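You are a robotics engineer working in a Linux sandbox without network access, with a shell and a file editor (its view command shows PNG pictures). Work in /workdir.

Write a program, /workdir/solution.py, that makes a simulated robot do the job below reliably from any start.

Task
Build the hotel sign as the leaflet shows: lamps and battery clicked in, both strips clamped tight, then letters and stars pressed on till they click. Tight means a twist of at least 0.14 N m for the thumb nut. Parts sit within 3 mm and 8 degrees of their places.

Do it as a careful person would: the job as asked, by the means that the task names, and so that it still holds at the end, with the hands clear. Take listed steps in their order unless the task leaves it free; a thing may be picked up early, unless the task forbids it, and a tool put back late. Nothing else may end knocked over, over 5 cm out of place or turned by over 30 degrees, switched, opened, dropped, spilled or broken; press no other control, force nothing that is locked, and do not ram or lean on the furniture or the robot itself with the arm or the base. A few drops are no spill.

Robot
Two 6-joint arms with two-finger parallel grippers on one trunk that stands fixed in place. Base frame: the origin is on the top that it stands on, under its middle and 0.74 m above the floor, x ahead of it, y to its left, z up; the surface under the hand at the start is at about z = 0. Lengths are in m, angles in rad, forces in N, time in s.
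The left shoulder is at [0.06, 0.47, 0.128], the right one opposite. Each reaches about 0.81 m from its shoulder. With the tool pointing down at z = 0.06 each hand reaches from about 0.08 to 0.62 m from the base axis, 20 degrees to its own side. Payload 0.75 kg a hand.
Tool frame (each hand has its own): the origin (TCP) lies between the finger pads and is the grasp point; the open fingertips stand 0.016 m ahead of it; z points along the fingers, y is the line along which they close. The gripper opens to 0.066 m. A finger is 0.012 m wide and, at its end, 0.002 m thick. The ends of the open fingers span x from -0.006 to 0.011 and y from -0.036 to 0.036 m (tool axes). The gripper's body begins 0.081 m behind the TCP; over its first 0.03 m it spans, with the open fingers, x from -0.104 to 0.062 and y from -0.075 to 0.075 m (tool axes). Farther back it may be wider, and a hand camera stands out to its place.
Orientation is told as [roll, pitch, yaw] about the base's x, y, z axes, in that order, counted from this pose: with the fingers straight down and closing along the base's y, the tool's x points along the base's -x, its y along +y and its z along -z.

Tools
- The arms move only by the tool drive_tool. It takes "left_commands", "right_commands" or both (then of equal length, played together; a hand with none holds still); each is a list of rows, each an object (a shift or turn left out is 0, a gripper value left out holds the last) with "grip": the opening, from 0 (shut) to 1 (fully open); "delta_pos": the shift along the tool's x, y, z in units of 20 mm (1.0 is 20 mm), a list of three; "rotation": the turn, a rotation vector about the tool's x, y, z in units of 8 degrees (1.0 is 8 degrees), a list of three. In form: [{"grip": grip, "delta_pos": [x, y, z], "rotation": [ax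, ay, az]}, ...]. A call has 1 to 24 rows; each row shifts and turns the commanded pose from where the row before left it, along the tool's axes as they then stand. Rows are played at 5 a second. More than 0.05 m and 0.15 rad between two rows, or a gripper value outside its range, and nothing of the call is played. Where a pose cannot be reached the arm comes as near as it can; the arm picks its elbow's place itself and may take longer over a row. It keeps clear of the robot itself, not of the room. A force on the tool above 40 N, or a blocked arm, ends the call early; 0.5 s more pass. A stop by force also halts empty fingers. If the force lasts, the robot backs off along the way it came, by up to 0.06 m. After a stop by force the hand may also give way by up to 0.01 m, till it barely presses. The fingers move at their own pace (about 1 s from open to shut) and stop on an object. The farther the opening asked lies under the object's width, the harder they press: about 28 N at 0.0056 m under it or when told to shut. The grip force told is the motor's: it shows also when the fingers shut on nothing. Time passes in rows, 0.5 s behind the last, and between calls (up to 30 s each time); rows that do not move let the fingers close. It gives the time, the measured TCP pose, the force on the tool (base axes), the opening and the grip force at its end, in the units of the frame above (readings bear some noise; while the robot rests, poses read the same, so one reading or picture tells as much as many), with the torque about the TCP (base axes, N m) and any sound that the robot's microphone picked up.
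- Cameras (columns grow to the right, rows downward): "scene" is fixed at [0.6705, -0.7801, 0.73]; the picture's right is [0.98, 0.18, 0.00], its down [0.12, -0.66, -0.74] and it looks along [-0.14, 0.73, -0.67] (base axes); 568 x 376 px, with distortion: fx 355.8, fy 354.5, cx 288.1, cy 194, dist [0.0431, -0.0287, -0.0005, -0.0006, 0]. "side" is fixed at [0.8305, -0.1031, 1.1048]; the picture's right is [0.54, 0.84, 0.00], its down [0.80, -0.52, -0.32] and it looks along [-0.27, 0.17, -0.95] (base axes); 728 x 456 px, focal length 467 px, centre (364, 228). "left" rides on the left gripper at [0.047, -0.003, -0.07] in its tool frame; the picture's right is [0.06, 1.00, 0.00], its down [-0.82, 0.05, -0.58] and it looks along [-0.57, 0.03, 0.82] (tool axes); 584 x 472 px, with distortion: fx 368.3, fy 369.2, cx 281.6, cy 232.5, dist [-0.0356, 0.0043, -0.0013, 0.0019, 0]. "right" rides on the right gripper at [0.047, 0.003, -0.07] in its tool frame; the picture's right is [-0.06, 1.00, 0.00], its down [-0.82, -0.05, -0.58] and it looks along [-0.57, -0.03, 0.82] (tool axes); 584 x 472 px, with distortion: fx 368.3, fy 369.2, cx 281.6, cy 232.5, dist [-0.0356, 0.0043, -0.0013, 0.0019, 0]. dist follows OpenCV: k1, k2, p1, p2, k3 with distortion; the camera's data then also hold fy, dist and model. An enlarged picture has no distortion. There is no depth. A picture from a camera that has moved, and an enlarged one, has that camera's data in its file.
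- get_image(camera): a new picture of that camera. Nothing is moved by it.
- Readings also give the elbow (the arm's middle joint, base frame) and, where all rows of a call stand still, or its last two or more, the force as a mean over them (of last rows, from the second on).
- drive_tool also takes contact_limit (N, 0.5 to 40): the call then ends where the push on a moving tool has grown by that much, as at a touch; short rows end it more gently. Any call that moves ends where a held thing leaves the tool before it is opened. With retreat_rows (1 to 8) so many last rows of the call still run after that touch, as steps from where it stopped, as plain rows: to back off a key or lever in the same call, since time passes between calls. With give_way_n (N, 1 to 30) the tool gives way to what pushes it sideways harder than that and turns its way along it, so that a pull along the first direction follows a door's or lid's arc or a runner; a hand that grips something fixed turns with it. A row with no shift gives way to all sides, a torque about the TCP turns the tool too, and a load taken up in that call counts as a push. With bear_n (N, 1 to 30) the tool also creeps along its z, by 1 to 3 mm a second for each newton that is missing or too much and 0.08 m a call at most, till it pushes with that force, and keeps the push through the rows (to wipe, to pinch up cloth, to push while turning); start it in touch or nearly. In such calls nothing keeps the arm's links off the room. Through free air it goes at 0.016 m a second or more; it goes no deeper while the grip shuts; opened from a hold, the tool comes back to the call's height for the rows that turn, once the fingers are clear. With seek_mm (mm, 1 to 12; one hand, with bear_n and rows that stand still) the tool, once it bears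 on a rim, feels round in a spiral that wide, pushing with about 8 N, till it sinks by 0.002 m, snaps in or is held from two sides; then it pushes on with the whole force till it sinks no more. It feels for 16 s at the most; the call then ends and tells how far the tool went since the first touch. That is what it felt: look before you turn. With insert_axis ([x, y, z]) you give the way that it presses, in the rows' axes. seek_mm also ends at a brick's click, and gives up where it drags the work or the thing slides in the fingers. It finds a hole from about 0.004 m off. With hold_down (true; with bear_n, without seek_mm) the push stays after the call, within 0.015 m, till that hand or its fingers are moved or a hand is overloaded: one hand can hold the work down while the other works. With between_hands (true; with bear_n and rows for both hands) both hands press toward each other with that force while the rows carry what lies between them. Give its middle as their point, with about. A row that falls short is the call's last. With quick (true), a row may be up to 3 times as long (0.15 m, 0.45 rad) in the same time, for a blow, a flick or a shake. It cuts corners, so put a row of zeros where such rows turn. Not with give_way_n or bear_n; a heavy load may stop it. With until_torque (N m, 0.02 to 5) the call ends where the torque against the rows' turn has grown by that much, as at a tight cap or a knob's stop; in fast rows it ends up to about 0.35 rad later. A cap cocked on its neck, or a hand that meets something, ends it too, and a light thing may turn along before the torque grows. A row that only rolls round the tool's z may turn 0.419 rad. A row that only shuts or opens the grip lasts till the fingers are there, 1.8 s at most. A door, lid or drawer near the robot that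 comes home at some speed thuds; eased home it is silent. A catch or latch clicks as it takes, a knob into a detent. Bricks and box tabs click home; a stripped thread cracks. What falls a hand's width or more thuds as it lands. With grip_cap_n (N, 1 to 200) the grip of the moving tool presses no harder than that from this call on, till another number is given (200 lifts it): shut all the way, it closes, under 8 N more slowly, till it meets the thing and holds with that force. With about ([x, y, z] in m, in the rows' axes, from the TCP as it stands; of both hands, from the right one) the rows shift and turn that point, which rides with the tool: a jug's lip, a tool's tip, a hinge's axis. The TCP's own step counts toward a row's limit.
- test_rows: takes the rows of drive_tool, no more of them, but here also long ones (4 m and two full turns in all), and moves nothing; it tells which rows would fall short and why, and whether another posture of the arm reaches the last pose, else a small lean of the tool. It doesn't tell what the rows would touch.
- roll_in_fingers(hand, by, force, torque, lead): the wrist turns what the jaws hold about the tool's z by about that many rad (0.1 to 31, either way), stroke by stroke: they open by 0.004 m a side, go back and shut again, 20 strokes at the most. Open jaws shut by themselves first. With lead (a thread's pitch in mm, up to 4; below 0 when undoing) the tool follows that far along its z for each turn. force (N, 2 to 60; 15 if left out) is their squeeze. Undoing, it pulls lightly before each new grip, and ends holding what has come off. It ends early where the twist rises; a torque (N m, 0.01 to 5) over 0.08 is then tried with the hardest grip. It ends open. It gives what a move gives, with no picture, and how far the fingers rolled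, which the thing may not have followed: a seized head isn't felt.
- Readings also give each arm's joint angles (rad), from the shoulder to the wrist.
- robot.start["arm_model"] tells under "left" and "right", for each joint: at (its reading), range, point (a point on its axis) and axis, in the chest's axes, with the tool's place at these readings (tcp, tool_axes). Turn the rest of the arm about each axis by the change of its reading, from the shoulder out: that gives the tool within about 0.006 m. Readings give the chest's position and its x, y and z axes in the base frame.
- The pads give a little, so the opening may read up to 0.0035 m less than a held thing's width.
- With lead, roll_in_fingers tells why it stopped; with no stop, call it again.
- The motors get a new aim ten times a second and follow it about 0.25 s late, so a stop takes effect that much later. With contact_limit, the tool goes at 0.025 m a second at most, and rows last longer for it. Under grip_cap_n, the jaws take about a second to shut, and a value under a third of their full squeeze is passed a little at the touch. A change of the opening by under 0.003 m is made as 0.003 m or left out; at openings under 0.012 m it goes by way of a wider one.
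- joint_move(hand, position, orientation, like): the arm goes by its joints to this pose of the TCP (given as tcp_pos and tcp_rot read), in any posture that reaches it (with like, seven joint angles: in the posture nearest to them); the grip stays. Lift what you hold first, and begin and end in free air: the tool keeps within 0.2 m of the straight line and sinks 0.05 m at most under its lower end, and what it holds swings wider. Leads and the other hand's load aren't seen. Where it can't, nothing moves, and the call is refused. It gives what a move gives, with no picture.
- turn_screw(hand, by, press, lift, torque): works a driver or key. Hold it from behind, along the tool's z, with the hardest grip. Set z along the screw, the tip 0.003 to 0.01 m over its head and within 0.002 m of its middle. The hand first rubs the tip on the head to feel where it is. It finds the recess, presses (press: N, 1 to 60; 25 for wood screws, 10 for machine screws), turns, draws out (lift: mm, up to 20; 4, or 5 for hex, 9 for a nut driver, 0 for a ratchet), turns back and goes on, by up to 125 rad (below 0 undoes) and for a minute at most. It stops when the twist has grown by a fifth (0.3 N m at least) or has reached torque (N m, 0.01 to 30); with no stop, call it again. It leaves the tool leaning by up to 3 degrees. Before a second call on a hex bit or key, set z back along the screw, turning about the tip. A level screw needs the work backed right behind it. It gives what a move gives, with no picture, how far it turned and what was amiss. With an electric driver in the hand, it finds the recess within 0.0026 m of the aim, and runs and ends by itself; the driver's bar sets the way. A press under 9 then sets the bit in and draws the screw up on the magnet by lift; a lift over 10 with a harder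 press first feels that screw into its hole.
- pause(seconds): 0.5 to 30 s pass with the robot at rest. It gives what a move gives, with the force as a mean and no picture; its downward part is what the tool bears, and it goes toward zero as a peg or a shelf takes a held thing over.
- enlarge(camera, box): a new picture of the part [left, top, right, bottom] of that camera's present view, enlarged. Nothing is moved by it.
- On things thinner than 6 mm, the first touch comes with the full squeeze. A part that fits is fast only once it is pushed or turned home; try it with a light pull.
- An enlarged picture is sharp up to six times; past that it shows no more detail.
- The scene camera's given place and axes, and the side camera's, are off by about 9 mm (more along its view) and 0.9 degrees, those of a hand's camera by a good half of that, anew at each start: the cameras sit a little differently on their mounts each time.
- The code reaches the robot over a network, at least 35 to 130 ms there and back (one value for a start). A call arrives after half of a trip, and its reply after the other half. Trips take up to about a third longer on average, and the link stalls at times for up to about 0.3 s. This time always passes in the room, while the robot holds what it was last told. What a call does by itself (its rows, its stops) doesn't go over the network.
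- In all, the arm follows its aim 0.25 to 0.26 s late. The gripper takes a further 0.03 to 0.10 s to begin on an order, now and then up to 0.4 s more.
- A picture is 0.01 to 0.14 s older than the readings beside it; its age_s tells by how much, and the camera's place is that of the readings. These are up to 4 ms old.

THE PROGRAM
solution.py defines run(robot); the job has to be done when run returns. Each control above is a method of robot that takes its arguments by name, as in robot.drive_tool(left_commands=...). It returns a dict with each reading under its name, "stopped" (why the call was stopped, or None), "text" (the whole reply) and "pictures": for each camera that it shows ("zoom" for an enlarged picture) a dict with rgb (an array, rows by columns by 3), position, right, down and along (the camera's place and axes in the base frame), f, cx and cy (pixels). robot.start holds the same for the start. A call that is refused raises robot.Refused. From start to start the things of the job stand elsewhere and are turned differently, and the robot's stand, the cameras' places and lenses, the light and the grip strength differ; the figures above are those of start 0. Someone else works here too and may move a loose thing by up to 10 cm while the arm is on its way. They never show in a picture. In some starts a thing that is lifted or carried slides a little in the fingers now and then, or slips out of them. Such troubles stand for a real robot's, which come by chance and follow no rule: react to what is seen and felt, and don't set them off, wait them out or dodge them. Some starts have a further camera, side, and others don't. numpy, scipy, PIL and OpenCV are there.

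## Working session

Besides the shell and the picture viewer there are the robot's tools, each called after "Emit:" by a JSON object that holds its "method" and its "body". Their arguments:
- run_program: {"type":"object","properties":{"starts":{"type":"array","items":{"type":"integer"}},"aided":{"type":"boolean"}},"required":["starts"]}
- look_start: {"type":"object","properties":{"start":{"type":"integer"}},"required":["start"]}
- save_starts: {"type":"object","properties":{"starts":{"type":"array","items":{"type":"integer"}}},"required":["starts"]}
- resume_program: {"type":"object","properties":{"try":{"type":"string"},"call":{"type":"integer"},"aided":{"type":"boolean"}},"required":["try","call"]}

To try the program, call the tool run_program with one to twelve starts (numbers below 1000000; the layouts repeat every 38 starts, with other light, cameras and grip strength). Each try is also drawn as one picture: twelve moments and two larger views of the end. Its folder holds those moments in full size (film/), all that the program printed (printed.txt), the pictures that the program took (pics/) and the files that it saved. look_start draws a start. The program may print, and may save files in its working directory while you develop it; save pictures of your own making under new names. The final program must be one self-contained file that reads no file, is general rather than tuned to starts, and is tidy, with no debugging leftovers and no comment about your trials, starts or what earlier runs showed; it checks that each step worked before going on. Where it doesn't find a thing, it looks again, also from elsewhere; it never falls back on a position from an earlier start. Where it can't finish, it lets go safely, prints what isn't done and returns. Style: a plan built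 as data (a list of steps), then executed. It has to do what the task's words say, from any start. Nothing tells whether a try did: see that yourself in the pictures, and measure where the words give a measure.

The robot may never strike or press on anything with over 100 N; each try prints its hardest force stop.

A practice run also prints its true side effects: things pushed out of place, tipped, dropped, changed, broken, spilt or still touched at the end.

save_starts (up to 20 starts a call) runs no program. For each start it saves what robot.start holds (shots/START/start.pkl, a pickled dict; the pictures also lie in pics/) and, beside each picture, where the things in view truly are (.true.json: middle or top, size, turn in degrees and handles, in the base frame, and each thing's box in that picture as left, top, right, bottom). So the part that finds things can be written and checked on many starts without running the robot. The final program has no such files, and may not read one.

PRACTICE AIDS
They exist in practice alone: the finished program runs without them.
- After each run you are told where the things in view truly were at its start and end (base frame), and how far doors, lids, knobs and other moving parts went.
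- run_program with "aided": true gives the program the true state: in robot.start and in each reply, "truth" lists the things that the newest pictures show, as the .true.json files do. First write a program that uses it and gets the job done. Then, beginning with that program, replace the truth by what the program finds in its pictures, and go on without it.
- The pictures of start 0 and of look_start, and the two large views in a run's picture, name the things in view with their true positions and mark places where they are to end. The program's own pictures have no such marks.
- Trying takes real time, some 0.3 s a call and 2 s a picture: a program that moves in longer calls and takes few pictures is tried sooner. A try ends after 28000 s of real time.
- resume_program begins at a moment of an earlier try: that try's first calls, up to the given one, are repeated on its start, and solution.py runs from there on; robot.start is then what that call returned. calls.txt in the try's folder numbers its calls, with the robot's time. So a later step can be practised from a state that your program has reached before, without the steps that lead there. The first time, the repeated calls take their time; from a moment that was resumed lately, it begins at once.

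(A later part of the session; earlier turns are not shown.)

```bash
cd /workdir && grep -n "REFUSED\|TROUBLE\|STEP\|DRAG\|KEPT" runs/021_start3/log.txt | cut -c1-160; awk '/STEP 8/{f=1} f' runs/021_start3/log.txt | cut -c1-215 | head -150
```

```text
1:STEP 0 look round call 0 t 0.0 cpu 1 MB 113
39:STEP 1 set the case within reach call 38 t 48.9 cpu 27 MB 221
40:  DRAG [ 428 -131    0 -106    0] ('->', [381, -96, 0, -80, 0], 'left', [-132, 36, 14], 'lean', 22, 8)
54:  DRAG [379 -96   0 -80   0] ('->', [380, -109, 0, -82, 0], 'right', [132, 35, 13], 'lean', 0, 1)
67:  DRAG [ 378 -107    0  -82    0] ('->', [423, -81, 0, -91, 0], 'right', [-56, 0, 13], 'lean', 15, 4)
80:  DRAG [414 -84   0 -92   0] ('->', [379, -102, 0, -85, 0], 'right', [-56, 0, 13], 'lean', 15, 3)
93:  DRAG [ 383 -102    0  -85    0] ('->', [377, -89, 0, -86, 0], 'right', [132, 35, 13], 'lean', 0, 1)
106:  DRAG [380 -97   0 -86   0] ('->', [380, -84, 0, -84, 0], 'right', [132, 35, 13], 'lean', 0, 1)
118:  DRAG [382 -90   0 -85   0] None
119:STEP 2 click in a lamp call 123 t 155.5 cpu 42 MB 236
155:  KEPT lamp [-76.  -35.    6.9   0.    0. ] v043
156:STEP 3 click in a lamp call 156 t 190.9 cpu 46 MB 236
185:  KEPT lamp [  0.  -35.    6.9 180.    0. ] v053
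186:STEP 4 click in a lamp call 182 t 216.7 cpu 48 MB 236
236:  KEPT lamp [ 76.  -35.    6.9 180.    0. ] v067
237:STEP 5 click in a lamp call 227 t 266.6 cpu 51 MB 236
252:!!! REFUSED joint_move it found no way there; nothing moved
274:  KEPT lamp [-30.   35.    6.9 180.    0. ] v079
275:STEP 6 set the case within reach call 261 t 308.7 cpu 54 MB 236
276:  DRAG [379 -89   0 -85   0] None
277:STEP 7 click in the battery call 261 t 308.7 cpu 55 MB 236
312:  KEPT battery [62.  35.   6.9  0.   0. ] v091
313:STEP 8 lay on the letter strip call 293 t 344.0 cpu 59 MB 236
346:  KEPT letter strip [  0.5 -35.7  22.   -0.1   0. ] v104
347:STEP 9 lay on the star strip call 324 t 371.4 cpu 63 MB 236
350:!!! TROUBLE in see_thing the star strip isn't where it was v105
384:  KEPT star strip [ 0.  35.4 22.   0.   0. ] v118
385:STEP 10 lay on a clamp bar call 357 t 403.6 cpu 68 MB 236
431:!!! TROUBLE in see_load the bar has slipped out of the fingers v127
503:  KEPT bar [-132.    -1.2   27.  -179.7    0. ] v150
504:STEP 11 lay on a clamp bar call 464 t 518.4 cpu 80 MB 236
536:!!! TROUBLE in see_load the bar can't be made out in the fingers v157
550:!!! TROUBLE in pick no way is seen to bring the bar to its place v160
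555:  DRAG [380 -90   0 -85   0] ('->', [370, -89, 0, -88, 0], 'right', [95, 35, 22], 'lean', 0, 1)
568:  DRAG [376 -89   0 -88   0] None
570:!!! TROUBLE in pick no way is seen to bring the bar to its place v165
STEP 8 lay on the letter strip call 293 t 344.0 cpu 59 MB 236
  route letter strip [ 482 -444   16 -179    0] ('right', 'lean', 0, 'open', 65, 'tip', [0, 0, 0], 'elbow 1.52')
     r jump #294 t 346.9 tip [ 482.  -443.7   86.8] dq [-679 -170  222   10  -23 2527] lag [ -2 -40   1   0  -6   7] F [10.   1.3  0. ] Mz 0.05 w 66.0 0.0  
  thing 0.98 [ 481.7 -448.7   15.2  179.6    0.4] change [ 0.6  4.4 -0.6  0.1 -0.4 -0.9] v092
     r glide #296 t 348.1 tip [ 483.1 -448.1   45.3] dq [ -10   46   78   -1 -136    9] lag [-3 -9  7 -2 -6  8] F [1.7 1.1 4.1] Mz 0.01 w 66.0 0.0  
  thing 0.96 [ 482.2 -448.4   15.4  179.7    0.3] change [-0.6 -0.3  0.2  0.   0.1  0. ] v093
     r glide #298 t 349.4 tip [ 483.1 -449.3   17.6] dq [ -2  40  40  -2 -84   3] lag [-1 -4  1 -1 -1  6] F [ 1.5 -0.3  3.4] Mz 0.04 w 66.0 0.1  
     r inch #299 t 350.4 tip [ 482.3 -448.9   15.6] dq [ 0  1  6  2 -7  0] lag [  0 -26   3   5  -3  -2] F [ 5.8 -0.1  0.7] Mz 0.03 w 66.0 0.0  
     r grip #300 t 352.1 tip [ 482.2 -448.9   15.8] dq [ 0 -1  1  0 -1  0] lag [  0 -25   2   5  -2  -2] F [ 7.  -0.1  1.9] Mz 0.02 w 49.2 28.9  
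     r glide #301 t 353.7 tip [ 479.3 -448.4  110.1] dq [   0 -128 -144    3  274    0] lag [  0 -35 -21   2   5  -1] F [-0.4  0.3 -5.8] Mz 0.01 w 49.2 29.1  
  load 0.91 K [ 4.1  0.  15.5] v094
  onward 0.0 ([346, -90, 22, -85, 0], 'SEAT', 'lean', 0, 'elbow 1.26') tip [-0.1  0.  -0. ] firm [0.]
     r jump #303 t 355.8 tip [346.2 -92.7 102.5] dq [ 878  173 -240   -3   54 -781] lag [  3  -4 -16   2   5  -5] F [-6.7 -8.8 -4.1] Mz -0.05 w 49.2 29.0  
  sight 0.90 rel [ 2.3  2.3 81.4 -0.5  0.6 -0.3] K [ 4.1 -0.  15.5] case 0.90 [380.4 -87.5  -0.6 -85.    0.9] v095
     r glide #305 t 357.6 tip [345.7 -90.8  55.5] dq [   7   49   81   -9 -126    7] lag [  6  -6   7  -8 -11   6] F [1.3 0.7 2.8] Mz -0.02 w 49.2 28.6  
  sight 0.90 rel [ 0.7  0.6 33.7  0.4  0.1 -0.4] K [ 4.1  0.  15.5] case 0.82 [380.2 -87.2  -0.3 -84.9   0.2] v096
     r glide #307 t 358.9 tip [343.8 -89.6  41.3] dq [  3  21  14   5 -28  -6] lag [ 3 -6  4  2 -8 -5] F [1.4 1.6 2.8] Mz 0.01 w 49.2 28.6  
  sight 0.91 rel [-0.9 -1.6 20.4 -0.1 -0.2 -0.1] K [ 4.1  0.  15.5] case 0.71 [380.4 -87.3  -0.6 -84.8   0.2] v097
     r inch #309 t 360.3 tip [344.9 -90.5  37. ] dq [  0   0  17  -7 -26  -3] lag [  0 -22  -1  -4  -3   5] F [4.4 5.8 0.8] Mz 0.03 w 49.2 28.4  
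  sight 0.91 rel [-0.5 -0.6 15.3  0.6  0.1  0.4] K [ 4.1  0.  15.5] case 0.69 [380.4 -88.   -0.1 -85.    0.1] v098
     r inch #311 t 361.8 tip [344.6 -91.4  37.6] dq [ 0  0 -2 -2  7  5] lag [  0 -22 -14  -6   4   9] F [-3.6 -4.  -4.3] Mz -0.01 w 49.2 28.8  
  sight 0.91 rel [ 0.7 -0.8 16.   0.4 -0.3  0.1] K [ 4.1 -0.  15.5] case 0.70 [380.3 -87.7  -0.3 -84.9   0.2] v099
     r inch #313 t 363.3 tip [346.4 -91.4  39.1] dq [ 0  0 -5 -7  2  9] lag [  0 -22 -13   0   4   0] F [-3.7 -5.2 -3.7] Mz -0.01 w 49.2 28.9  
  sight 0.91 rel [ 0.8  1.1 17.2  0.8 -0.4 -0.2] K [ 4.1  0.  15.5] case 0.73 [380.1 -87.8  -0.1 -84.9   0.1] v100
     r inch #315 t 364.8 tip [346.2 -91.   39.9] dq [ 0  0 -3  2  3 -4] lag [  0 -22 -11   8   3  -7] F [-3.2 -5.3 -2.6] Mz -0.01 w 49.2 28.5  
  sight 0.91 rel [ 0.3  1.  18.3  0.7 -0.3  0. ] K [ 4.1  0.  15.5] case 0.73 [380.1 -87.8  -0.3 -84.9   0.1] v101
     r inch #317 t 366.2 tip [345.6 -90.1  39.7] dq [ 0  0  1  5 -3  0] lag [  0 -22   1   6  -4  -8] F [ 1.2  1.3 -0.3] Mz 0.02 w 49.2 28.8  
  sight 0.90 rel [-1.   0.4 18.1  0.6 -0.1 -0.1] K [ 4.1 -0.  15.5] case 0.72 [380.3 -88.1  -0.3 -84.9   0.1] v102
     r inch #319 t 367.7 tip [345.1 -90.8  28.1] dq [  0   0  42   0 -60   0] lag [  0 -22   3   0  -6  -2] F [4.5 6.1 1.3] Mz 0.0 w 49.2 28.7  
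  sight 0.91 rel [ 0.2 -0.9  6.6  1.3  0.3 -0.2] K [ 4.1  0.  15.5] case 0.70 [380.8 -87.6  -0.3 -84.8   0.1] v103
     r glide #321 t 369.2 tip [344.8 -91.6  23.1] dq [ -5  19 -14  11  16 -10] lag [ -4  -3 -15   5   3  -8] F [-6.5 -7.2 -1.2] Mz -0.04 w 49.2 29.5  
     r grip #322 t 370.2 tip [344.  -92.   22.4] dq [ 0  2 -1  2  4 -2] lag [ -4  -5 -14   3  -1  -6] F [-6.6 -7.3 -0.4] Mz -0.05 w 65.2 0.2  
     r glide #323 t 371.4 tip [343.7 -93.8  73.2] dq [ -2 -58 -82   0 150   2] lag [ -2 -42 -11   3  -2   2] F [-1.8  0.  -4.5] Mz 0.04 w 65.2 0.1  
  KEPT letter strip [  0.5 -35.7  22.   -0.1   0. ] v104
STEP 9 lay on the star strip call 324 t 371.4 cpu 63 MB 236
  route star strip [ 544 -530    6 -179    0] ('right', 'lean', 0, 'open', 65, 'tip', [0, 0, 0], 'elbow 1.20')
     r jump #325 t 374.1 tip [ 542.8 -528.7   87.1] dq [-1049    28   -93    -2    43   590] lag [ -3  -4 -16   0   5   1] F [-7.2  1.5 -0.1] Mz 0.01 w 65.2 0.0  
!!! TROUBLE in see_thing the star strip isn't where it was v105
     r jump #327 t 376.3 tip [ 392.6 -164.2  135.2] dq [ 908 -108   16  -79  161 -889] lag [  4 -41  -1  -1   4  -5] F [7.8 6.9 1.4] Mz 0.0 w 65.2 0.0  
   case 0.88 [380.  -88.3   0.  -85.    0.2] err [ 0.7  0.4 -0.2 -3.5 -0.4  1.6] v106
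     r jump #329 t 378.4 tip [ 531.1 -535.8  196.3] dq [-695   12 -131 -434   96 -455] lag [ -3  -5 -12 -10   4  -5] F [-10.4  -1.4  -4.5] Mz 0.12 w 65.2 0.1  
  find {'star strip': 1} star strip 0.95/0.70 [ 481 -531   15  179    0]
  shots v107
  route star strip [ 481 -531   15  179    0] ('right', 'lean', 0, 'open', 65, 'tip', [0, 0, 0], 'elbow 1.51')
     r jump #331 t 381.4 tip [ 481.5 -530.3   85. ] dq [-230  -80  401  506 -333 1345] lag [ -5 -43   7   4 -12   6] F [10.5 -1.   0.7] Mz 0.01 w 65.2 0.0  
  thing 0.96 [ 480.4 -530.5   14.5  179.5    0.7] change [ 0.9 -0.8 -0.6 -0.1 -0.7  0.1] v108
     r glide #333 t 382.6 tip [ 478.5 -529.3   44. ] dq [   0   38   88    2 -131   13] lag [-5  1 -2  5 -9 -4] F [ 1.8 -0.2  3.2] Mz 0.04 w 65.2 0.1  
  thing 0.94 [ 481.1 -530.7   14.3  179.5    0.5] change [-0.7  0.1 -0.2  0.2  0.2 -0. ] v109
     r glide #335 t 383.8 tip [ 479.2 -529.2   14.8] dq [  0  47  34   1 -81  -2] lag [ -4  -1   1   3 -13  -4] F [2.6 0.3 3.2] Mz 0.05 w 65.2 0.1  
     r inch #336 t 384.8 tip [ 481.2 -530.5   13.7] dq [  0   0   4  -5 -17   0] lag [  0 -21  -3  -1  -5   4] F [ 4.  -0.6  0.2] Mz -0.04 w 65.2 0.0  
     r grip #337 t 386.8 tip [ 481.5 -531.1   13.1] dq [ 0  0  2 -3 -5  3] lag [  0 -21  -5   2   0   1] F [ 3.1 -0.6 -0. ] Mz -0.01 w 49.2 28.7  
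     r glide #338 t 388.2 tip [ 480.6 -528.8  108.7] dq [   5 -123 -154    1  281    4] lag [ -2 -40 -15   2   5  -9] F [ 0.   0.  -6.6] Mz -0.03 w 49.2 29.2  
  load 0.86 K [ 4.2  0.1 14.2] v110
  onward 0.0 ([415, -85, 22, -85, 0], 'SEAT', 'lean', 0, 'elbow 0.97') tip [-0.2  0.1 -1.3] firm [0.]
     r jump #340 t 390.3 tip [414.9 -87.8  99.3] dq [ 962  342 -522    7  164 -700] lag [  4  -3 -23   0  10  -6] F [ -9.3 -10.9  -3.3] Mz -0.02 w 49.2 28.6  
  sight 0.85 rel [ 2.8  0.8 78.3 -0.1  0.6 -0.6] K [ 4.2  0.1 14.3] case 0.93 [379.8 -88.7   0.6 -85.    0.5] v111
     r glide #342 t 392.2 tip [414.9 -87.1  50.4] dq [   5   45   88  -10 -119   -3] lag [ 4 -7 -2 -1 -2 -1] F [2.  0.2 2.6] Mz -0.01 w 49.2 28.9  
  sight 0.85 rel [ 1.8 -0.9 28.8  0.3 -0.2 -0. ] K [ 4.2  0.1 14.2] case 0.81 [380.7 -88.5   0.7 -84.9   0.4] v112
     r glide #344 t 393.6 tip [414.4 -85.9  38.4] dq [  0  19   6   5 -16  -6] lag [-3 -7 -1  3 -6  0] F [0.7 1.9 2.7] Mz -0.03 w 49.2 28.9  
  sight 0.85 rel [ 0.9 -1.3 17.3 -0.3 -0.3  0.2] K [ 4.2  0.1 14.2] case 0.76 [380.8 -88.1   0.5 -84.8   0.4] v113
     r inch #346 t 395.1 tip [416.5 -85.8  37.1] dq [ -2   0   4  -2 -10   7] lag [  2 -23  -4   0  -4   2] F [2.9 2.1 0. ] Mz 0.02 w 49.2 28.6  
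  sight 0.85 rel [ 1.1  0.3 15.3 -0.  -0.3 -0.1] K [ 4.2  0.1 14.2] case 0.75 [381.2 -88.    0.5 -85.    0.4] v114
     r inch #348 t 396.7 tip [416.9 -84.2  39.8] dq [  0   0 -12   4  10   0] lag [  0 -23  -8   4  -2  -5] F [-6.2 -7.7 -3.2] Mz -0.03 w 49.2 29.3  
  sight 0.85 rel [-0.3  0.5 18.7 -0.2 -0.1 -0.2] K [ 4.2  0.1 14.3] case 0.75 [381.5 -87.9   0.3 -84.9   0.3] v115
     r inch #350 t 398.2 tip [416.9 -84.3  36.2] dq [  0   2   8   0 -10   0] lag [  0 -25   1   5  -4  -9] F [5.  5.5 0.8] Mz 0.0 w 49.2 28.5  
  sight 0.85 rel [ 0.1  0.  15.9 -0.2  0.  -0.3] K [ 4.2  0.1 14.3] case 0.76 [382.  -87.4  -0.  -84.9   0.3] v116
     r inch #352 t 399.8 tip [416.6 -83.7  26.3] dq [  0   0  35   3 -47  -3] lag [  0 -23   0   3  -2  -4] F [4.1 3.7 1.7] Mz 0.04 w 49.2 28.8  
  sight 0.84 rel [-0.6  0.3  6.5 -0.   0.2  0.2] K [ 4.2  0.1 14.2] case 0.71 [381.3 -87.5  -0.6 -85.2   0.3] v117
     r glide #354 t 401.3 tip [416.  -84.7  21.8] dq [  0   2  13  -1 -14   3] lag [ 0 -2 -1 -3 -3  5] F [2.4 5.  9.1] Mz 0.12 w 49.2 28.9  
     r grip #355 t 402.4 tip [419.  -85.   22.6] dq [-3 -2  1 -4 -9  2] lag [ 3  0 -2  1  6  3] F [4.9 4.5 8.4] Mz -0.03 w 64.7 0.0  
     r glide #356 t 403.6 tip [416.9 -85.7  69.5] dq [  2 -42 -85   0 136   0] lag [  2 -46 -19   1   9  -4] F [ 0.1 -0.4 -4.8] Mz -0.04 w 65.2 0.0  
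  KEPT star strip [ 0.  35.4 22.   0.   0. ] v118
STEP 10 lay on a clamp bar call 357 t 403.6 cpu 68 MB 236
  route bar [ 411 -383   14   90    2] ('right', 'lean', 29, 'open', 35, 'tip', [0, 2, 3], 'elbow 1.37')
     r jump #358 t 406.0 tip [ 433.7 -383.    85.9] dq [-660 -124  258  112  374  979] lag [ -6 -44   6   5   4   2] F [ 9.3  3.5 -1.2] Mz 0.0 w 65.2 0.0  
  thing 0.98 [ 413.5 -384.3   15.5   89.6    0.8] change [-0.9 -2.   1.5  0.2  1.7 -0. ] v119
     r glide #360 t 407.3 tip [ 413.6 -384.8   46.1] dq [  10  -14  166  -12 -150   12] lag [  5 -49  11  -3  -8   6] F [10.6  2.5 -1.4] Mz 0.03 w 65.2 0.0  
  thing 0.92 [ 413.9 -384.4   15.4   89.6    0.7] change [-0.1 -0.4 -0.  -0.1  0.1 -0. ] v120
     r grip #362 t 408.7 tip [ 413.8 -385.4   46.3] dq [ 2 -5  5 -6 -7  6] lag [  3 -44   6   3  -1   0] F [ 8.8  0.9 -2. ] Mz 0.01 w 35.2 0.0  
     r glide #363 t 409.7 tip [ 412.7 -384.4   19.4] dq [  2  37  35   2 -75  -7] lag [ 2  0 -1  3  0 -4] F [1.2 0.2 2.8] Mz 0.07 w 35.2 0.1  
     r grip #364 t 410.9 tip [ 412.  -384.5   16.9] dq [0 7 0 0 0 0] lag [ 2 -7 -1  3  0 -4] F [-2.3 -1.   3. ] Mz 0.01 w 18.9 29.0  
     r glide #365 t 412.3 tip [ 424.3 -384.6   71.2] dq [  -4  -35 -136   -3  179   15] lag [ -3 -10 -15   0   7  -1] F [-8.2 -1.6 -1.8] Mz -0.02 w 18.9 28.7  
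  load 0.50 K [ 1.5  0.1 18.2] v121
  onward 5.5 ([500, -7, 0, 0, 0], 'REST', 'lean', 25, 'elbow 0.60') tip [-0.1  1.2  3.5] firm [0.]
     r jump #367 t 414.9 tip [499.1 -28.4  84.9] dq [ 489  310 -627  267 -446 1994] lag [  3  -9 -11   2 -10   5] F [-10.7  -8.8  -1.4] Mz 0.08 w 18.9 28.5  
     r glide #368 t 416.1 tip [500.2  -7.1  10.1] dq [  28  136  -10    8 -121  -13] lag [  3 -13  13   5 -12  -3] F [2.2 0.6 3.5] Mz 0.1 w 18.9 28.4  
     r glide #369 t 417.2 tip [500.6  -5.9   3. ] dq [  0   4  19   9 -30 -12] lag [  3 -10  10   1  -7  -2] F [3.3 1.7 5. ] Mz 0.13 w 18.9 28.3  
     r grip #370 t 418.2 tip [498.7  -5.4   2.6] dq [ 2 -2  5  2  0  2] lag [ 1 -8  5 -1 -7 -4] F [2.7 1.1 9. ] Mz 0.0 w 33.9 0.0  
     r glide #371 t 419.6 tip [498.1 -21.5  71.5] dq [ -21 -110  -21  -14  131   28] lag [ -6 -51   1  -1  10  -3] F [12.5 10.7 -0.1] Mz -0.07 w 34.9 0.1  
  route bar [499  -7   0   0   0] ('left', 'lean', -28, 'open', 35, 'tip', [0, -2, 3], 'elbow 0.53')
     r jump #372 t 422.3 tip [ 372.  -448.1  222.1] dq [ -606 -1000   932  -356   315 -2405] lag [ -5 -26   0   0   7 -10] F [8.1 1.5 1.8] Mz -0.02 w 34.9 0.1  
     l jump #373 t 424.2 tip [498.3  16.6  84.7] dq [-615  986 -958 -384 -328  723] lag [ -1   1 -28 -10   4   5] F [-11.4  10.8  -1.3] Mz -0.08 w 29.2 0.1  
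     l grip #374 t 425.6 tip [499.5  14.1  85.3] dq [  0  17 -33  -4  16   0] lag [ -1 -16   5  -6 -12   5] F [-13.   10.6  -2.6] Mz 0.08 w 66.0 0.0  
  thing 0.97 [500.   -6.   -2.5  -0.1   0.5] change [ 1.2  0.5 -2.5  0.5  0.  -0.1] v122
     l glide #376 t 427.0 tip [500.1  -5.9  25. ] dq [-28 135 -63   7 -60  -4] lag [ -3  -7 -14  -2  -4  -3] F [-12.4  11.2  -0.1] Mz -0.11 w 66.0 0.1  
  thing 0.98 [499.4  -6.9  -2.5  -0.    0.2] change [-0.6 -0.8 -0.  -0.4  0.   0. ] v123
     l grip #378 t 428.4 tip [501.3  -6.7  24.7] dq [ 0  1  0  0 -7  0] lag [ -3  -8 -14  -2   3  -3] F [-5.5  5.3  1.3] Mz -0.06 w 35.0 0.1  
     l glide #379 t 429.4 tip [500.   -6.7   0.6] dq [  0  11  61 -17 -68  35] lag [-3 -3 -1 -8 -6  3] F [ 6.3 -1.6 13.2] Mz -0.1 w 35.1 0.4  
     l inch #380 t 430.4 tip [500.2  -7.1   0.7] dq [ 2  0  2 -9 -3  0] lag [ -2 -25   1  -8 -10   8] F [ 7.9 -6.3  3.5] Mz 0.03 w 34.8 0.0  
     l grip #381 t 431.5 tip [502.3  -6.6   0.6] dq [  4  -2   7  -7 -11  12] lag [ -6 -23  -6  -1   1  -4] F [10.5 -7.8  3.6] Mz -0.06 w 18.9 28.9  
     l glide #382 t 432.9 tip [502.1  14.8  69.9] dq [  28 -126    9   14  124  -26] lag [  2 -52  -1  -3   7   3] F [ 14.5 -12.2   0.3] Mz 0.12 w 18.9 29.2  
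  load 0.76 K [ 6.9 -0.  19.8] v124
  onward 3.2 ([300, 368, 0, 0, 0], 'REST', 'lean', -29, 'elbow 2.29') tip [ 0.  -0.5  5.2] firm [inf]
     l jump #384 t 435.8 tip [301.9 388.9  82.3] dq [  750 -1110  1631  -154  -119   958] lag [  4 -26   6  -8  -5   8] F [ 6.4 -0.8 -0.8] Mz -0.14 w 18.8 28.9  
     l glide #385 t 437.0 tip [299.3 367.2  15.4] dq [ -91  166  116 -132 -274  131] lag [ 3  4 -2 -9  3  8] F [1.2 1.5 3.6] Mz -0.12 w 18.8 29.0  
     l glide #386 t 438.2 tip [300.1 367.2   7.3] dq [  4  28  10 -30 -29  40] lag [ 3 16 -1 -8 -5 10] F [-3.7  2.  17.2] Mz -0.08 w 18.8 29.3  
     l grip #387 t 439.3 tip [299.1 367.9   3.7] dq [ 5 16  0 -5  0 13] lag [-2  0 -1 -3 -5 -3] F [-1.1  0.2  6.8] Mz -0.13 w 34.8 0.1  
     l glide #388 t 440.7 tip [300.6 387.9  78.8] dq [  79 -220 -103  157  274 -166] lag [  5 -29 -11  -2  10  -1] F [ 0.5  0.  -5.2] Mz 0.14 w 34.8 0.0  
  route bar [299 368   0   0   0] ('left', 'lean', 0, 'open', 35, 'tip', [0, 0, 1], 'elbow 2.20')
     l jump #389 t 442.2 tip [296.  369.9  79.2] dq [-477   16 -108  555   -5 -775] lag [ -6   2 -14   8  -5  -9] F [-5.1  3.2 -0.8] Mz 0.01 w 34.8 0.1  
     l grip #390 t 443.4 tip [297.2 369.4  79.2] dq [ -7   0   0  10  -6 -12] lag [  1   2 -14  -2   1   3] F [-4.4  2.8 -0.2] Mz 0.04 w 65.8 0.0  
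  thing 0.97 [302.6 367.9   0.6   0.3   0.8] change [ 3.6 -0.5  0.6  0.8 -0.1  0.5] v125
     l glide #392 t 444.6 tip [302.4 368.6  30.7] dq [  -5  132   56   16 -167  -21] lag [ -3   6   4   1 -11  -4] F [1.9 0.  3.3] Mz 0.02 w 65.8 0.0  
  thing 0.98 [302.2 367.2   0.2   0.2   0.8] change [-0.4 -0.7 -0.4  0.   0.1 -0.2] v126
     l grip #394 t 446.0 tip [302.7 368.5  28.8] dq [ 0  6  1  0 -6  0] lag [-3  0  3  1 -5 -4] F [-0.6  0.8  2.5] Mz -0.03 w 34.8 0.0  
     l glide #395 t 447.1 tip [301.7 367.8   0.7] dq [  -4   73   39    2 -111   -9] lag [-2  4  1 -1 -5  3] F [1.5 0.3 4.1] Mz 0.07 w 34.8 0.1  
     l grip #396 t 448.3 tip [302.4 367.4   0.2] dq [-1  2  0  2 -5  3] lag [-1  2  1 -3  0  0] F [ 0.5 -0.2  8.4] Mz 0.04 w 18.9 28.8  
     l glide #397 t 450.3 tip [301.3 367.1  80.4] dq [  -2 -196 -117   -6  298   13] lag [  0 -20  -4   0   0   0] F [ 0.6  1.2 -0.3] Mz 0.01 w 0.0 23.0 stopped in row 4 (left hand): the held thing left the tool; th
!!! TROUBLE in see_load the bar has slipped out of the fingers v127
     l grip #398 t 451.4 tip [301.3 367.1  80.4] dq [0 0 0 0 0 0] lag [  0 -20  -4   0   0   0] F [0.1 0.7 0.4] Mz -0.04 w 16.0 0.0  
     l jump #399 t 453.1 tip [366.9 449.7 223.6] dq [ 359   40 -536  -15  489 -901] lag [  2   1 -14  -1   4  -6] F [-6.   0.1 -4.3] Mz -0.01 w 16.0 0.0  
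     r jump #400 t 454.7 tip [ 368.7 -167.3  151.2] dq [ 738  459 -345  -58  -48 -527] lag [  4  -2 -15  -2  -4  -1] F [-6.3 -6.8 -1.9] Mz -0.01 w 34.9 0.1  
     r grip #401 t 455.9 tip [ 370.3 -165.3  151.6] dq [ 2  5 -9 -3 -1  1] lag [ 2 -7 -6  1 -3 -2] F [-5.1 -5.9 -1.9] Mz 0.0 w 65.9 0.0  
   case 0.89 [381.5 -87.6  -0.  -84.9   0.4] err [ 0.7  0.4 -0.4 -3.7 -0.6  1.5] v128
     r jump #403 t 458.2 tip [ 372.2 -448.9  221.5] dq [-738 -460  351   57   52  517] lag [ -8 -29   2   7   5  -1] F [7.5 0.3 3.1] Mz -0.04 w 65.9 0.0  
     l jump #404 t 459.4 tip [300.8 357.6 179.6] dq [-390  234  -24   28  310 -173] lag [ -4   0 -12   2   6  -4] F [-6.8  2.9 -1.8] Mz -0.03 w 16.0 0.0  
     l grip #405 t 460.9 tip [300.8 356.6 179.2] dq [-4  4 -2  1  2 -3] lag [  0  -4 -10   1   4  -1] F [-4.3  2.4 -1.7] Mz 0.0 w 66.0 0.1  
  find {'bar': 1} bar 0.95/1.00 [304 369   1   1   0]
  shots v129
  route bar [ 412 -331   14   90    1] ('right', 'lean', 29, 'open', 35, 'tip', [0, 2, 3], 'elbow 1.30')
     l jump #407 t 463.0 tip [370.2 449.1 217.9] dq [ 391 -206   12  -26 -300  164] lag [  6 -31   0  -4  -8   6] F [ 7.6 -1.6  3.8] Mz 0.01 w 66.0 0.0  
     r jump #408 t 464.6 tip [ 432.  -334.    99.7] dq [ 197  665 -419  150  216  499] lag [  1   1 -19   7  11   4] F [-10.3  -3.   -2.1] Mz -0.02 w 65.9 0.0  
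  thing 0.98 [ 414.1 -333.5   14.9   89.7    0.6] change [-2.3 -1.8  0.5 -0.1  1.1 -0.1] v130
     r glide #410 t 465.8 tip [ 412.3 -333.4   48.4] dq [  18   10  169   -8 -160    4] lag [ 0  2 -3  0 -1  1] F [ 1.6 -0.8  2.6] Mz -0.03 w 65.9 0.0  
  thing 0.91 [ 414.1 -333.3   15.6   89.7    0.4] change [ 0.2 -0.   0.7 -0.2  0.1 -0. ] v131
     r grip #412 t 467.2 tip [ 411.6 -333.7   45.8] dq [ 0  4  4  0 -4  0] lag [ 0 -2 -7  0  3  1] F [ 0.2 -0.2  2.7] Mz -0.02 w 34.9 0.1  
     r glide #413 t 468.2 tip [ 412.6 -332.9   19.4] dq [  1  45  19   0 -61  -9] lag [-1 -4  5  3 -8 -4] F [1.7 0.1 2.8] Mz 0.04 w 34.9 0.1  
     r grip #414 t 469.4 tip [ 411.9 -333.1   18.1] dq [ 0  0  5  0 -5  0] lag [-1 -4  0  3 -3 -4] F [3.6 0.6 4.9] Mz 0.12 w 18.9 28.9  
     r glide #415 t 470.6 tip [ 423.4 -333.6   72.3] dq [  -5  -37 -131   -7  171   19] lag [ -4  -6 -18   3  10   1] F [-9.7 -2.2 -1.9] Mz -0.02 w 18.9 28.8  
  load 0.51 K [ 0.8 -0.2 16.9] v132
  onward 5.4 ([500, -7, 0, 0, 0], 'REST', 'lean', 28, 'elbow 0.68') tip [0.2 2.2 2.7] firm [0.]
     r jump #417 t 473.1 tip [500.2 -28.7 134.1] dq [ 363  157 -464  298 -541 1820] lag [  4  -7 -19  -5  -3  12] F [-11.2  -9.1  -2.7] Mz 0.15 w 18.9 28.4  
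     r jump #418 t 474.0 tip [500.6 -28.6  86.2] dq [ 2 81 -7 -7 -3  7] lag [  2  -8 -12   2   0   5] F [-9.9 -7.2 -1.8] Mz 0.02 w 18.9 29.1  
     r glide #419 t 475.2 tip [500.7  -7.7   9.4] dq [  29  145  -19   14 -110  -21] lag [ 5 -9  1  4 -7  2] F [ 0.4 -0.4  2.3] Mz 0.1 w 18.9 29.0  
     r glide #420 t 476.4 tip [501.   -6.7   3.4] dq [  2   8   5   0 -16  -3] lag [  3  -6   9  10 -14  -8] F [-0.5 -2.4  4.8] Mz 0.11 w 18.9 29.0  
     r grip #421 t 477.4 tip [502.5  -7.    2.5] dq [-2  2  0  2 -5  0] lag [ 5 -8  9  8 -9 -8] F [ 1.9 -0.7  5.2] Mz 0.07 w 34.6 0.0  
     r glide #422 t 478.8 tip [501.2 -26.9  73.1] dq [ -27 -129    7  -16  124   26] lag [ -3 -48  -6  -4   9   2] F [13.   9.8 -0.8] Mz -0.09 w 34.9 0.0  
  route bar [502  -9   0   0   0] ('left', 'lean', -28, 'open', 35, 'tip', [0, -2, 3], 'elbow 0.47')
     r jump #423 t 481.5 tip [ 372.6 -448.1  221.5] dq [ -580  -953   833  -420   389 -2335] lag [ -6 -26   0   1  10  -8] F [7.9 1.1 3.3] Mz -0.04 w 34.9 0.1  
     l jump #424 t 483.5 tip [501.8  13.9  81.5] dq [ -611  1029 -1044  -386  -293   714] lag [ -2 -12  -4  -9 -15   6] F [-12.1   9.6  -2.3] Mz -0.02 w 66.0 0.0  
```

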